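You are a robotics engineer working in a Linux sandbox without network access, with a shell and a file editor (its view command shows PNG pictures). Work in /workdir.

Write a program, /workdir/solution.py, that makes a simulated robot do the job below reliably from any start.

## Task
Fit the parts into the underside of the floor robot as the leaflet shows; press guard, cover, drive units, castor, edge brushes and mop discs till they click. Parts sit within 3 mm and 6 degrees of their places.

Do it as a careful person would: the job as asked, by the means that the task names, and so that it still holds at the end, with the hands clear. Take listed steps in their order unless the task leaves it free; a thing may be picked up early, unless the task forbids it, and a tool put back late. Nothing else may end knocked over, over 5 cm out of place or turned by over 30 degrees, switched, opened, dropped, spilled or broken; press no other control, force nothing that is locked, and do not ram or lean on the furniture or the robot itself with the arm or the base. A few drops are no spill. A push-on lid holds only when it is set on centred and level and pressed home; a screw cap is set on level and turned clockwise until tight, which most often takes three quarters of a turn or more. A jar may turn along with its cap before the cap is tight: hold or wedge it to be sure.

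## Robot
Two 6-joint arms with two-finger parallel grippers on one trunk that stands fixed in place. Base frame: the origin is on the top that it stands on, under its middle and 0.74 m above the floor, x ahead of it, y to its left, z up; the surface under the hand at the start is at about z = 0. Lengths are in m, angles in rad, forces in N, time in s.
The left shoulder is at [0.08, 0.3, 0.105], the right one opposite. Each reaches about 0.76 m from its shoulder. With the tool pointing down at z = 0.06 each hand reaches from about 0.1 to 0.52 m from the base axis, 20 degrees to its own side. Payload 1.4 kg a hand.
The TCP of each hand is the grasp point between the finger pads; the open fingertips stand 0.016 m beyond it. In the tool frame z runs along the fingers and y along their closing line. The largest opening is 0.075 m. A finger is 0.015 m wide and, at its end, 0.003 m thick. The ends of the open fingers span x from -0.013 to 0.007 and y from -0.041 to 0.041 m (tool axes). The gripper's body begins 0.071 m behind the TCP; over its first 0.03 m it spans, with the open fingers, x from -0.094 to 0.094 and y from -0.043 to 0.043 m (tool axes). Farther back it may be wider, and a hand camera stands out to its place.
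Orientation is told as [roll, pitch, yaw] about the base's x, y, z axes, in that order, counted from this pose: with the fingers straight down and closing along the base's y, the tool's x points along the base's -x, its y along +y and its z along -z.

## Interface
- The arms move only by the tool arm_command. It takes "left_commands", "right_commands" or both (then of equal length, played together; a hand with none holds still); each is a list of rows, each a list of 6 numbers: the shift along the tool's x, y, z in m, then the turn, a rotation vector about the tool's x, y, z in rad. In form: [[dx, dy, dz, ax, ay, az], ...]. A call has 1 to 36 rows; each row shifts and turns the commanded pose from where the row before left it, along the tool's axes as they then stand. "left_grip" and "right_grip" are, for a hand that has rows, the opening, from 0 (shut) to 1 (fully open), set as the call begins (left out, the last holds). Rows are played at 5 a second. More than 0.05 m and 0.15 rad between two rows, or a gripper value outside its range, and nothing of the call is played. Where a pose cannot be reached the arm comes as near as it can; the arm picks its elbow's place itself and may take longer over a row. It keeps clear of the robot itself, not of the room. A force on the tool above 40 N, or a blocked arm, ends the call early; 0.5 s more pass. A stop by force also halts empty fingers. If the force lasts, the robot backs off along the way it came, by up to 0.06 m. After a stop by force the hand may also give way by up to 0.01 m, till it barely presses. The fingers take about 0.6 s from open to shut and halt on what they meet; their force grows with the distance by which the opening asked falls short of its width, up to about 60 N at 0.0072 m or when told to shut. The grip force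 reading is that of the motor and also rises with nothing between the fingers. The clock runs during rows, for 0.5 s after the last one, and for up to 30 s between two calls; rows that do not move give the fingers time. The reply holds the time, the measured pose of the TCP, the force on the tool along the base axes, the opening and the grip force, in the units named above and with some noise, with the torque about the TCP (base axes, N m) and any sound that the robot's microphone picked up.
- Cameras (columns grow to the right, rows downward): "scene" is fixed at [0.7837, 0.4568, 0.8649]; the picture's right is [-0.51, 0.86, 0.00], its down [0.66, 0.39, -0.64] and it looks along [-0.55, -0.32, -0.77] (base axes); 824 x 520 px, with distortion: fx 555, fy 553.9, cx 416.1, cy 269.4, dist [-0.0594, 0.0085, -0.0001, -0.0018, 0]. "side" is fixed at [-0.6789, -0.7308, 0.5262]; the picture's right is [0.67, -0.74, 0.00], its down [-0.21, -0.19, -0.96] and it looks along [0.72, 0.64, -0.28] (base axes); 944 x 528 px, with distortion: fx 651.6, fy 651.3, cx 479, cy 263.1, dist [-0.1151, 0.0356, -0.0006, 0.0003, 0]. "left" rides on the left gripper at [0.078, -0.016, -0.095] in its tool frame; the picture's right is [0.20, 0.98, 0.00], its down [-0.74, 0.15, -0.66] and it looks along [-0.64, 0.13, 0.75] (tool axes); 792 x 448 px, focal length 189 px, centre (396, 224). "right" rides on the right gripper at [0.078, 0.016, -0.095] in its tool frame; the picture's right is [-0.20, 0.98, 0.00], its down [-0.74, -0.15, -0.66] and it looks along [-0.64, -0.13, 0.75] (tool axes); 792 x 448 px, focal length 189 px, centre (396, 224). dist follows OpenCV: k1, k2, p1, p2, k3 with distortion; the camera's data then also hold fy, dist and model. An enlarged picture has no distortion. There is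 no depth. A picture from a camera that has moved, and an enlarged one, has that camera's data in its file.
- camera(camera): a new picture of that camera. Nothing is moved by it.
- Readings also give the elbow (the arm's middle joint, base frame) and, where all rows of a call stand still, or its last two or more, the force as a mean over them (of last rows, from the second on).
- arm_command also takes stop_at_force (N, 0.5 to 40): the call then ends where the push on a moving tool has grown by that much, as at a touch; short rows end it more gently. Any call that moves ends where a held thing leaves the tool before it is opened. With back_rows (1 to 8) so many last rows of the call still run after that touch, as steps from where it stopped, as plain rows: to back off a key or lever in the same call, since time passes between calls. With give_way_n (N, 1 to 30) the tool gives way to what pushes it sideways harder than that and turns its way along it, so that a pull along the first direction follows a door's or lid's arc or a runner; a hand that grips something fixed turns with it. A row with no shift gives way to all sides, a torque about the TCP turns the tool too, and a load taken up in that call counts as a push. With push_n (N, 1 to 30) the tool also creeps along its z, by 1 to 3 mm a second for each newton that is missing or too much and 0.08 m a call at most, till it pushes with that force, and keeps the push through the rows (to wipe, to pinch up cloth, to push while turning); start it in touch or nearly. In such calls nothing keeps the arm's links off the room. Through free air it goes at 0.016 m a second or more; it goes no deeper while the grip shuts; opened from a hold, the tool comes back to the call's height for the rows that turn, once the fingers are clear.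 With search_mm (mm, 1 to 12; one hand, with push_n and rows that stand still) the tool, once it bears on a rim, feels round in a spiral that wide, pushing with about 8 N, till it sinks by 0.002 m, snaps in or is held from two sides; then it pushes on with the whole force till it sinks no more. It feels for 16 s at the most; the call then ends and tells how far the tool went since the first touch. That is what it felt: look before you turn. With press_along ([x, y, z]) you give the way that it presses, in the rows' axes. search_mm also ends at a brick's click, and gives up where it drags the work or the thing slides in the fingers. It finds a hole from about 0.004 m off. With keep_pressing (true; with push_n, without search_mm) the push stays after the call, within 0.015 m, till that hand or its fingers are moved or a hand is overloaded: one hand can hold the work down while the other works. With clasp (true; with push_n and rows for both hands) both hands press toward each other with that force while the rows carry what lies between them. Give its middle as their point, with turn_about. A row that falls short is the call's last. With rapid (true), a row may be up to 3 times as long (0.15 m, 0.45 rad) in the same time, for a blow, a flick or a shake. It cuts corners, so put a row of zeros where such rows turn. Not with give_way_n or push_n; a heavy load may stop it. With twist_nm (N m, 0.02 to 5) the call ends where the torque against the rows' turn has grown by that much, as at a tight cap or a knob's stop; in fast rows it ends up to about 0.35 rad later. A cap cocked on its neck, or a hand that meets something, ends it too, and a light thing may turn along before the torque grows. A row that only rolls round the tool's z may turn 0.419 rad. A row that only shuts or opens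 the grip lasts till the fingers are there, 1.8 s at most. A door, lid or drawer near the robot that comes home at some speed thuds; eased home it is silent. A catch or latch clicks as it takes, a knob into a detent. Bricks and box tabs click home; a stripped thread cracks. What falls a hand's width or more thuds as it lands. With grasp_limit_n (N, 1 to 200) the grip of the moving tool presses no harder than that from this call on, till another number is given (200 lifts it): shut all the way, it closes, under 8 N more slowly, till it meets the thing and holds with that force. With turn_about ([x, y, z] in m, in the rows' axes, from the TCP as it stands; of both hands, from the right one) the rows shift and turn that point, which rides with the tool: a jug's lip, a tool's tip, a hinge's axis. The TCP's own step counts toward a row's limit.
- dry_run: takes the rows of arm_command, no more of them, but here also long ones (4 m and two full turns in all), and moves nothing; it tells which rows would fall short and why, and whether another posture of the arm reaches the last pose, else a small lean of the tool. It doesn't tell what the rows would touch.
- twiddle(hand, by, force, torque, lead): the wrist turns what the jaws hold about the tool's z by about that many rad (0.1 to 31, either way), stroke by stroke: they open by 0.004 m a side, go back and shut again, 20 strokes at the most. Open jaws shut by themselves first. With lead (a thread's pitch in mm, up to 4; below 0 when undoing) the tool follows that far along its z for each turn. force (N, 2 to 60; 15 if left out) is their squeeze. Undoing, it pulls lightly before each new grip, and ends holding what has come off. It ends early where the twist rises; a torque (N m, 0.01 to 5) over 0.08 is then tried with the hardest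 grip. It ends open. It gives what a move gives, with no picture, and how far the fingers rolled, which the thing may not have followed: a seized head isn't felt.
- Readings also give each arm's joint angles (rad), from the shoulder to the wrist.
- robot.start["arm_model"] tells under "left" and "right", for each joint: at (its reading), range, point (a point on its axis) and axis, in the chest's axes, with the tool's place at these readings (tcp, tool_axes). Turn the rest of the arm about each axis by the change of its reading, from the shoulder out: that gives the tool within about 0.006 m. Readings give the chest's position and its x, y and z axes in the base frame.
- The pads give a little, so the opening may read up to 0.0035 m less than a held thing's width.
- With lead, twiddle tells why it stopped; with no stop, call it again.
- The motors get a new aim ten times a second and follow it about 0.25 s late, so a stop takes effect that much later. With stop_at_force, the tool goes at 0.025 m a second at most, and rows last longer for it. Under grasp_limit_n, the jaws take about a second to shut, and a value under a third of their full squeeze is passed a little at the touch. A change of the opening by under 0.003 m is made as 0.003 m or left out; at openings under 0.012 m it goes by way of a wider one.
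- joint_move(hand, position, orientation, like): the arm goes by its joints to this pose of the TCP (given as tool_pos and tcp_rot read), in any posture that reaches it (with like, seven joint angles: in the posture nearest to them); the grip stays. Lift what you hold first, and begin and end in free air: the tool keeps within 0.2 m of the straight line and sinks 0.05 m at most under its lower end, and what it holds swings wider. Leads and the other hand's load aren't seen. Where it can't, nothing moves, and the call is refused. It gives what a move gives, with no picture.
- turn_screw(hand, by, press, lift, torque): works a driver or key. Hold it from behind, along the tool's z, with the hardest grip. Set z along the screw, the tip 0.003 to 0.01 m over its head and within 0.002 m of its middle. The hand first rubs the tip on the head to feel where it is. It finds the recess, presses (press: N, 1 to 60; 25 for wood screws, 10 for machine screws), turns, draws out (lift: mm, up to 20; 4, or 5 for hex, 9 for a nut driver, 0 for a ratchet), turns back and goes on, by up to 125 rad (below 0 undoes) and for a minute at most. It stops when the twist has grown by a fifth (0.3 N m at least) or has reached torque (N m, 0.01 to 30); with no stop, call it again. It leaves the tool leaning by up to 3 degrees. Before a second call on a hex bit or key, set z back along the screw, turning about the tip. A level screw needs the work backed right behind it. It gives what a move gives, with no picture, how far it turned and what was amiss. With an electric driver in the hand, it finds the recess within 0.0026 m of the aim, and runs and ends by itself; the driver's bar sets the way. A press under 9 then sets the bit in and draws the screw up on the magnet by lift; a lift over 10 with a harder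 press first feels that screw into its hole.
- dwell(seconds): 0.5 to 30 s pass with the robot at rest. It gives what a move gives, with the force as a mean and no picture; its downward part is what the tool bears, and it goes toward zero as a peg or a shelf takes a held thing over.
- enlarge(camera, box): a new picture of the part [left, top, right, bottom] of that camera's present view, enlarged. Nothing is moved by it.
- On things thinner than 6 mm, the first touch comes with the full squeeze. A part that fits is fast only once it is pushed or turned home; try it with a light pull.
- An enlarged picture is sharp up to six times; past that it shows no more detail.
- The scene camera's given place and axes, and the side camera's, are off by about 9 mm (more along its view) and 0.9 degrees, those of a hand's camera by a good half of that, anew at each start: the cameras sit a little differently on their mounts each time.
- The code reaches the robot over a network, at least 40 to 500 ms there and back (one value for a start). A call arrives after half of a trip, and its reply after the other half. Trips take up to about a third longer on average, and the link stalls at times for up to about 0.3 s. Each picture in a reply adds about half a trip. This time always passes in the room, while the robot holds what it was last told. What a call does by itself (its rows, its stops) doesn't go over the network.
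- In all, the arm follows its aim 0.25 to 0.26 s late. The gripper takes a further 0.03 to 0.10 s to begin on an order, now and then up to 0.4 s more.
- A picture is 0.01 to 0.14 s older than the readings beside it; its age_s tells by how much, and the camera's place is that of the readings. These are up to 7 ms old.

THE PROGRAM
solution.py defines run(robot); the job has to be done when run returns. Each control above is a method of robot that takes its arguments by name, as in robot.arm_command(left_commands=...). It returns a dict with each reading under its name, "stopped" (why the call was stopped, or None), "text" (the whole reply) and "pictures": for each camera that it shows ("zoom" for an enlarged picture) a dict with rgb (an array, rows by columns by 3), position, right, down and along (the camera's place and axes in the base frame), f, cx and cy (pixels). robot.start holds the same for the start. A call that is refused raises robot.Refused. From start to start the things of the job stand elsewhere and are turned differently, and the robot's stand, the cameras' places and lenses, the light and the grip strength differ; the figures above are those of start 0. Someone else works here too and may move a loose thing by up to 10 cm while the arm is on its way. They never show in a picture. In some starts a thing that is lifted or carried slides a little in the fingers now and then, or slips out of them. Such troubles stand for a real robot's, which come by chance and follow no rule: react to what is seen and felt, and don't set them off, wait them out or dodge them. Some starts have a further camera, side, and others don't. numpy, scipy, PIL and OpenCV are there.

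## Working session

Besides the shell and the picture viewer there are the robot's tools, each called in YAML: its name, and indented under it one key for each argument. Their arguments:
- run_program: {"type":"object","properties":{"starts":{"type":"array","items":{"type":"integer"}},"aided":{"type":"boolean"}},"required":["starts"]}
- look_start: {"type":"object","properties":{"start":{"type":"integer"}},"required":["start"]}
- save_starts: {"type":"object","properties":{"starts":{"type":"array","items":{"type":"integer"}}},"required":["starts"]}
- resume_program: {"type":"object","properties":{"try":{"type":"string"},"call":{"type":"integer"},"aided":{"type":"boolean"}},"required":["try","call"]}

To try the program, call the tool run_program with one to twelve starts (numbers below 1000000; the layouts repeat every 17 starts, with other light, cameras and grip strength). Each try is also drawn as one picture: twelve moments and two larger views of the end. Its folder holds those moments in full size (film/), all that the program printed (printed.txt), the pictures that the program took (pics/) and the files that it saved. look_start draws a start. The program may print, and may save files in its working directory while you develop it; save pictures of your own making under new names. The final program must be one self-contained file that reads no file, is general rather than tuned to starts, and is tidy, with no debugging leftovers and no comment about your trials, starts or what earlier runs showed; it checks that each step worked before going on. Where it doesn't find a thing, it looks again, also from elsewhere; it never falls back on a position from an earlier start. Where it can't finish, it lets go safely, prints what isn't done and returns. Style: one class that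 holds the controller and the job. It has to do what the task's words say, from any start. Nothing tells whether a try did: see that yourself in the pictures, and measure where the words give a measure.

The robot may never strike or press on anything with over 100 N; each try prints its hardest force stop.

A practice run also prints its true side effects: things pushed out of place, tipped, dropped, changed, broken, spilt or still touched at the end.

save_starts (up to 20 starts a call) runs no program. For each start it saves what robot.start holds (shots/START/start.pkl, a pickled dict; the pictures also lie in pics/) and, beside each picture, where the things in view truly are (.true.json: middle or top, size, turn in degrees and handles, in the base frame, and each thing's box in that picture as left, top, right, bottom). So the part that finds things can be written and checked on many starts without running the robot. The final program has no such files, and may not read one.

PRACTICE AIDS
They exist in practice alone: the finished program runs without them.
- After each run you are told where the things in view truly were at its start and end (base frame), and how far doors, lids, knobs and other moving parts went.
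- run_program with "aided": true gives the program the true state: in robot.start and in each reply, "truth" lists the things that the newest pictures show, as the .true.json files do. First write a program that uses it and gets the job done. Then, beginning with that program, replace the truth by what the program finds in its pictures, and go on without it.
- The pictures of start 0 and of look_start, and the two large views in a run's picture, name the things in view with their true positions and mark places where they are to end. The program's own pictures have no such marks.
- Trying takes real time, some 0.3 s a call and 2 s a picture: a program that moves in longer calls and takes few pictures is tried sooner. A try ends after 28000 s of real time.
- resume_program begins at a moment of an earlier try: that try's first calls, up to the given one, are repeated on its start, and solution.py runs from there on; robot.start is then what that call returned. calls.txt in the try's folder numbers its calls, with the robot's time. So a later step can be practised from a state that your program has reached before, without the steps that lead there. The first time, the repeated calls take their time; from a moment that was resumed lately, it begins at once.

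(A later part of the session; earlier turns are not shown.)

View /workdir/tmp/m.png

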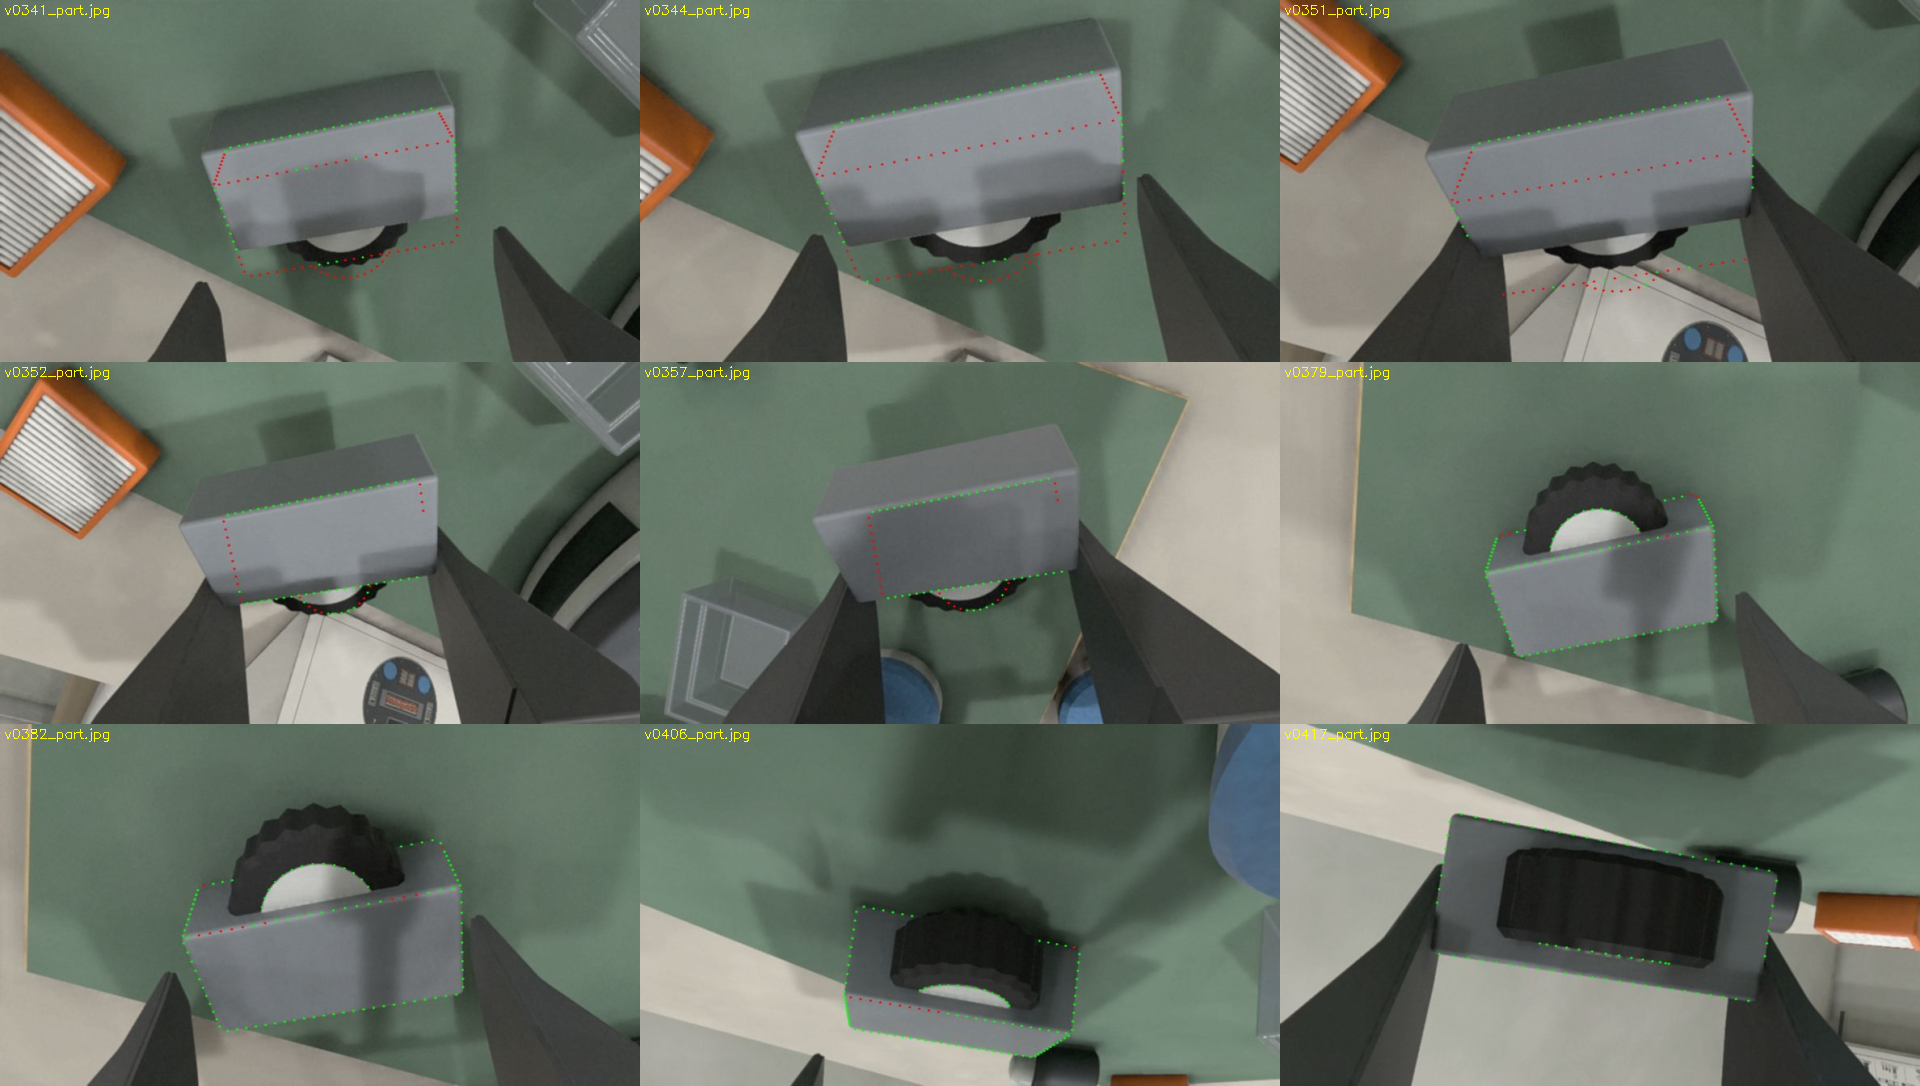

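```bash
cd /workdir/runs; python - <<'EOF'
import re,collections,glob
D=collections.defaultdict(list)
for f in glob.glob('02[0-4]*/log.txt')+glob.glob('01[5-9]*/log.txt'):
    k=None
    for l in open(f):
        m=re.match(r'>> \d+ (\D+?) (left|right) lean',l)
        if m: k=m[1]
        m=re.match(r'\s+(part|deck) q (\S+) c (\S+) e (\S+) s (\S+) n (\d+)',l)
        if m: D[k if m[1]=='part' else 'deck'].append((float(m[4]),float(m[3]),int(m[6])))
for k,v in D.items(): print(k,len(v),'e',sorted(x[0] for x in v)[:14],'med',sorted(x[0] for x in v)[len(v)//2],'c',sorted(x[1] for x in v)[:4],'n',sorted(x[2] for x in v)[:3])
EOF
grep -E "^ ?>|heard|left the" 024_start102/log.txt | grep -vE "patch|found" | cut -c1-110 | awk '/^>>/{printf "\n"} {printf "%s | ",$0}' | sed 's/  */ /g; s/arm_command [a-z_]*=[0-9]*//g' | cut -c1-900 | head -30
```

```text
deck 100 e [0.75, 0.75, 0.75, 0.75, 0.76, 0.76, 0.77, 0.77, 0.79, 0.79, 0.8, 0.8, 0.8, 0.81] med 0.87 c [0.37, 0.39, 0.44, 0.44] n [123, 124, 152]
brush roller 7 e [0.76, 0.78, 0.8, 0.8, 0.8, 0.81, 0.81] med 0.8 c [0.45, 0.46, 0.46, 0.48] n [203, 203, 204]
roller guard 8 e [0.86, 0.92, 0.92, 0.92, 0.92, 0.92, 0.92, 0.93] med 0.92 c [0.72, 0.72, 0.74, 0.77] n [240, 240, 240]
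battery 8 e [0.9, 0.9, 0.9, 0.9, 0.91, 0.93, 0.94, 0.94] med 0.91 c [0.34, 0.39, 0.4, 0.4] n [78, 89, 90]
battery cover 8 e [0.81, 0.81, 0.82, 0.82, 0.85, 0.86, 0.87, 0.92] med 0.85 c [0.27, 0.28, 0.28, 0.28] n [80, 81, 82]
drive unit 28 e [0.36, 0.4, 0.41, 0.48, 0.65, 0.65, 0.65, 0.84, 0.85, 0.86, 0.87, 0.89, 0.89, 0.89] med 0.89 c [0.19, 0.32, 0.37, 0.53] n [69, 76, 76]
castor 12 e [0.67, 0.67, 0.69, 0.7, 0.72, 0.73, 0.73, 0.73, 0.73, 0.76, 0.78, 0.78] med 0.73 c [0.19, 0.41, 0.42, 0.44] n [133, 133, 133]
dust box 6 e [0.81, 0.84, 0.84, 0.89, 0.89, 0.94] med 0.89 c [0.48, 0.55, 0.55, 0.57] n [156, 164, 165]
filter 8 e [0.92, 0.93, 0.93, 0.93, 0.93, 0.93, 0.94, 0.94] med 0.93 c [0.41, 0.45, 0.47, 0.48] n [134, 137, 137]
edge brush 13 e [0.82, 0.82, 0.83, 0.84, 0.86, 0.86, 0.87, 0.89, 0.89, 0.91, 0.91, 0.91, 0.92] med 0.87 c [0.4, 0.42, 0.43, 0.43] n [68, 68, 68]
mop disc 14 e [0.89, 0.9, 0.9, 0.9, 0.91, 0.91, 0.92, 0.92, 0.92, 0.92, 0.93, 0.94, 0.94, 0.95] med 0.92 c [0.28, 0.45, 0.46, 0.48] n [134, 134, 134]
None 46 e [0.53, 0.53, 0.78, 0.79, 0.79, 0.8, 0.8, 0.8, 0.83, 0.83, 0.85, 0.86, 0.86, 0.86] med 0.91 c [0.22, 0.22, 0.24, 0.26] n [67, 67, 67]

>> 102 brush roller left lean 10 total 1.2 from [459. 425. 10.] tilt 1 to seat | > 120 miss [ -2.2 -4.3 -17.9 -1.1 0.2 -0.4] | > 127 miss [ 1.2 -0.3 2.8 0.2 0.4 0.1] | > 134 miss [ 0.3 -1.3 1. -0.3 -0.3 -0.3] | > 135 dipped [-0.1 0.9 -4.4 0.4 1.4 0.4] | > 136 down [-0.7 0.6 -3.4 0.2 0.4 0. ] | > 140 seated [-0.4 0.2 0.6 0. 0.6 0. ] | 
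>> 140 roller guard left lean -10 total 1.3 from [379. 451. 10.] tilt 0 to seat | > 160 miss [ -0.2 -1.5 -20.2 -0.5 0.8 -0.9] | > 164 miss [ 0.6 0.7 0.8 -0. -0. 0.4] | > 165 dipped [-0.8 -0.6 0.9 0.2 0.3 -0.4] | > 172 miss [ 2. -1. -2. -3.6 -0.1 0.3] | > 178 miss [-0.6 -0.3 -0.6 -0. 0.3 -0.1] | > 179 dipped [0.6 0.1 0.8 0.3 0.1 0.1] | > 184 down [-0.2 0.2 1.7 0. -0.2 -0. ] | 188  z 91.0 F [1.3, -0.1, 24.6] op 0.048 41.9 heard: snap | > 193 seated [-0.2 1.1 1.3 -0.1 0.1 0.1] | 
>> 193 battery left lean 10 total 1.3 from [295. 433. 11.] tilt 1 to seat | > 209 miss [ 0. -4. -19.1 -1. 0.4 0.1] | > 216 miss [ 2.3 -0.1 1.1 -0. -0.2 0.2] | > 223 miss [ 2.2 -0.3 2.2 -0.1 -0.6 -0. ] | > 230 miss [ 0.9 -0.2 1.6 -0.1 -0.2 -0. ] | > 231 dipped [ 0.1 0.3 -5.5 0.2 1.1 0.2] | > 232 down [ 0.2 0.4 -3.7 0.1 0.2 0. ] | > 236 seated [-0.4 -0.1 -1.6 0.1 0. 0.2] | 
>> 236 battery cover left lean 10 total 1.5 from [199. 402. 10.] tilt 4 to seat | > 253 miss [ 2.2 -1. -16.8 -1.8 0.6 0.5] | > 259 miss [-0.1 0.2 -0.1 -0.3 -0. -0.2] | > 260 dipped [ 1. -0.4 -3.2 0.5 0.8 0.2] | > 265 miss [ 0.8 -0.1 -0.8 -0.4 -0.7 0.1] | > 266 dipped [-1.3 0.2 -3.6 0.6 2. -0.1] | > 272 miss [ 0.1 -0.3 -1.5 -0.4 -0.5 0.1] | > 273 dipped [-0.6 0.3 -1.4 0.6 1.4 -0.1] | > 276 down [-0.6 1.8 -1.4 0.2 0.5 0.1] | 279  z 89.9 F [2.3, 0.4, 18.8] op 0.0453 41.3 heard: snap | > 284 seated [-0.3 0.5 -1.3 1. -0.1 0.1] | 
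>> 284 drive unit left lean -20 total 1.6 from [434. -9. 10.] tilt 1 to seat | > 302 miss [ 4.5 4.2 -15.1 2.4 -1.9 2.7] | > 309 miss [ 1.3 -1.9 1.9 0.4 -0.1 -0.2] | > 316 miss [ 0.6 0.6 0.5 -0.1 0. -0.1] | > 317 dipped [-0.1 -0.5 -4.9 0.3 1.4 0.1] | > 318 down [-0.1 -0.2 -3.9 -0.1 0.2 0.2] | > 322 seated [-0.3 -0.2 1.5 0.3 -0.2 0.1] | 333  z 117.5 F [1.2, -0.9, 16.6] op 0.0055 0.1 heard: snap | > 338 seated [-0.3 -0. 0.4 -0.2 -0.6 0.1] | 
>> 338 drive unit right lean -90 total 4.8 from [409. -97. 22.] tilt 88 to [ 253. -143. 27.] tilt 90 | 
>> 362 drive unit left lean 45 total 3.7 from [ 253. -143. 27.] tilt 90 to [270. 360. 12.] tilt 0 | 
>> 367 TROUBLE the drive unit is not where it was | 
>> 377 drive unit right lean 90 total 4.7 from [ 269. -165. 23.] tilt 90 to [ 240. -134. 27.] tilt 90 | 
>> 388 TROUBLE the drive unit is not held as it should be | 
>> 402 drive unit left lean 40 total 3.5 from [ 277. -154. 22.] tilt 84 to [300. 400. 12.] tilt 0 | 
>> 429 drive unit left lean -10 total 1.2 from [300. 400. 12.] tilt 0 to seat | > 448 miss [ -1.3 -3.8 -18.5 -0.5 0.5 -0.9] | > 455 miss [ 0.1 0.2 0.8 0.2 -0.1 0.2] | > 456 dipped [ 0.3 0.1 -2.9 0.3 0.7 -0.2] | > 459 down [-0.5 0.4 -4.1 0.3 0.5 0.1] | > 463 seated [-0.6 -0.2 1.4 -0.1 -0.4 -0.4] | 475  z 117.3 F [0.3, -0.1, 16.9] op 0.0051 0.0 heard: snap | > 480 seated [-0.2 0.1 -0.1 -0.1 -0.7 -0.2] | 
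>> 480 castor right lean 45 total 3.8 from [ 395. -168. 29.] tilt 87 to [240. 40. 12.] tilt 0 | 
>> 502 castor left lean -20 total 1.4 from [240. 40. 12.] tilt 0 to seat | > 520 miss [ 1.7 0.3 -20. -0.2 0.5 0.3] | > 526 miss [-0.4 -0.8 0.3 0.2 0. -0. ] | > 527 dipped [ 0.3 1.1 -1. 0. 0.6 0. ] | > 531 down [-0.7 -0.1 -3.3 -0.2 0.7 -0.1] | > 535 seated [-1. 0. 2.4 0.1 -0.7 -0. ] | 544  z 107.9 F [0.4, -0.1, 19.9] op 0.0059 0.2 heard: snap | > 550 seated [-0.9 0. 1.3 0.2 -0.3 -0. ] | 
>> 550 dust box left lean 0 total 1.3 from [327. -40. 12.] tilt 6 to seat | > 565 miss [ -1.4 0.8 -14.2 0.1 -0.1 0.2] | > 570 miss [-0.7 0.4 0.6 0.3 0.2 -0.1] | > 571 dipped [ 0.1 -0.2 -5.9 1.1 1.4 0.2] | > 572 down [ 0.3 -0.7 -4. 0.2 0.4 -0. ] | > 576 seated [ 0.2 0.3 -0.3 0.1 0.1 0. ] | 
>> 576 filter right lean -30 total 2.8 from [ 478. -171. 12.] tilt 2 to seat | > 595 miss [ -7.1 0.6 -26.2 -0.2 1.4 0.7] | > 602 miss [ 0.8 0.2 4.8 0.6 -0.2 -0.4] | > 609 miss [ 1.4 -0.5 1.4 -0. -0.4 -0.6] | > 615 miss [-0.1 -0.6 -2.8 -1. -0.4 -0.4] | > 616 dipped [ 0.4 1.4 -0.7 0.3 0.7 0.4] | > 619 down [-0.4 1.2 2. 0.3 0.3 0.3] | > 623 seated [ 0.7 0. 0.1 0.1 -0. 0.1] | 
>> 623 edge brush left lean -10 total 1.2 from [219. 547. 14.] tilt 1 to seat | > 643 miss [ 2.6 -5.2 -17.8 0. -0.6 -0.7] | > 650 miss [ 1.2 0.5 1.1 0. -0.2 0.1] | > 655 miss [ 0.5 0.5 0.5 -0.1 -0.2 0. ] | > 656 dipped [-0.1 -0.3 -4.5 0.2 1.1 0. ] | > 659 down [-0.2 -0.2 0.8 -0. 0.3 0.1] | 663  z 97.4 F [-0.2, -0.4, 24.4] op 0.0227 41.5 heard: snap | > 668 seated [ 0. 0.1 0.1 -0.1 -0.1 -0. ] | 
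>> 668 edge brush left lean -20 total 1.4 from [299. 511. 12.] tilt 1 to seat | > 687 miss [ -0.6 -7.8 -19.5 -0.3 0.5 -0.8] | > 694 miss [-0.5 0.3 1. 0.3 -0.2 -0.1] | > 695 dipped [ 0.6 0.5 -1. -0.1 0.5 0.3] | > 698 down [ 0.8 0.7 0.9 -0.4 -0.1 0.3] | 702  z 93.6 F [-0.4, -0.4, 23.2] op 0.0229 40.7 heard: snap | > 707 seated [ 0.1 -0.3 -0.1 0. 0. -0. ] | 
>> 707 mop disc left lean -10 total 1.1 from [140. -60. 3.] tilt 2 to seat | > 726 miss [ -0.2 -2.5 -11.8 -1.3 -0.6 -0.1] | > 733 miss [ 2.5 -3.9 1.6 -0.4 -0.4 -0.1] | > 739 miss [-0.9 0. -0.7 0.4 0.1 -0.1] | > 740 dipped [ 1.4 0.6 -3.9 0.9 1. 0.1] | > 743 down [ 2. 0.9 1.2 -0.6 -0.5 0.2] | 746  z 97.0 F [-0.7, -2.6, 21.5] op 0.0557 40.7 heard: snap | > 751 seated [ 0.3 -0.1 -0.2 -0.1 -0.1 0. ] | 
>> 751 mop disc left lean -10 total 1.1 from [255. -26. 11.] tilt 1 to seat | > 771 miss [ -0.7 1. -14.7 0.4 -0.2 0.5] | > 778 miss [-0. -1.3 1.2 -0.2 -0. 0.3] | > 785 miss [-0.4 -0.8 0.1 0.1 0.3 0. ] | > 786 dipped [ 0.3 1.3 -6.5 0.6 2.3 0.2] | > 787 down [ 0.8 1. 0.7 -0.1 -0.3 0.1] | 791  z 93.7 F [0.2, -1.2, 23.6] op 0.0557 41.4 heard: snap | > 796 seated [ 0.3 -0.2 -0.2 -0. -0.2 0. ] | 
```

```bash
cd /workdir/runs/024_start102; awk '($1>=163 && $1<=190) || ($1>=258 && $1<=281)' log.txt | grep -v enlarge | sed 's/arm_command left_commands=//' | cut -c1-100
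```

```text
165 5 z 102.8 F [-1.2, 0.9, 4.7] op 0.048 41.9  
166 3 z 99.8 F [1.3, -1.1, 6.5] op 0.048 41.5  
167 3 z 99.0 F [1.5, -0.7, 7.5] op 0.048 41.7  
168 3 z 98.8 F [0.5, -0.3, 9.5] op 0.048 41.5  
169 3 z 99.3 F [-0.3, -0.2, 3.2] op 0.048 41.2  
170 4 z 106.8 F [-0.2, 0.8, -2.3] op 0.048 41.5  
173 4 z 100.2 F [2.0, -1.5, 1.0] op 0.048 41.7  
174 3 z 103.6 F [-0.5, -0.3, -0.4] op 0.048 42.1  
175 3 z 103.7 F [-2.0, 1.5, -1.3] op 0.048 41.6  
176 3 z 104.6 F [-2.4, 1.2, -1.4] op 0.048 41.6  
179 5 z 101.9 F [-2.0, -0.6, 3.5] op 0.048 41.4  
180 3 z 101.6 F [0.7, -1.4, 7.8] op 0.048 41.9  
181 3 z 98.1 F [0.5, -0.3, 5.4] op 0.048 41.6  
182 3 z 94.6 F [0.0, 1.6, 8.3] op 0.048 42.0  
183 3 z 95.1 F [-1.4, 0.2, 5.4] op 0.048 41.7  
184 3 z 95.0 F [1.8, -0.3, 3.7] op 0.048 42.0  
185 3 z 94.2 F [1.5, 0.8, 11.5] op 0.048 41.6  
186 3 z 93.9 F [1.9, 0.4, 15.6] op 0.048 41.7  
187 3 z 93.3 F [1.2, -0.9, 20.6] op 0.048 41.6  
188 3 z 91.0 F [1.3, -0.1, 24.6] op 0.048 41.9  heard: snap
189 3 z 93.6 F [2.6, -1.4, 4.8] op 0.048 41.4  
190 4 left_grip=0.76 z 93.6 F [-0.4, -0.2, 0.2] op 0.057 0.0  
260 5 z 100.1 F [-0.5, 0.3, 0.4] op 0.0453 41.4  
261 3 z 98.7 F [0.2, 0.1, 7.0] op 0.0453 41.3  
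262 3 z 99.6 F [-1.2, -0.5, 2.6] op 0.0453 41.5  
263 4 z 107.2 F [1.0, 0.1, -1.5] op 0.0453 41.1  
266 5 z 100.1 F [-1.4, 1.0, 2.3] op 0.0453 41.7  
267 3 z 99.2 F [1.8, 0.2, 6.6] op 0.0453 41.6  
268 3 z 98.5 F [0.9, 0.0, 10.4] op 0.0453 41.6  
269 3 z 100.0 F [-1.1, -0.8, 3.2] op 0.0453 41.4  
270 4 z 107.8 F [1.0, 0.2, 0.1] op 0.0453 41.4  
273 5 z 102.0 F [-0.5, 0.1, 0.9] op 0.0453 41.1  
274 3 z 94.7 F [1.3, -1.5, 1.4] op 0.0453 41.1  
275 3 z 94.7 F [0.7, -1.1, 1.0] op 0.0453 41.8  
276 4 z 93.8 F [1.3, 0.2, 2.2] op 0.0453 41.5  
277 3 z 91.8 F [1.3, 0.3, 10.0] op 0.0453 41.8  
278 3 z 91.1 F [1.1, 0.1, 13.2] op 0.0453 41.4  
279 3 z 89.9 F [2.3, 0.4, 18.8] op 0.0453 41.3  heard: snap
280 3 z 91.7 F [0.3, -0.1, 2.0] op 0.0453 41.5  
281 4 left_grip=0.724 z 91.7 F [0.7, 0.5, 1.1] op 0.0543 0.1  
```

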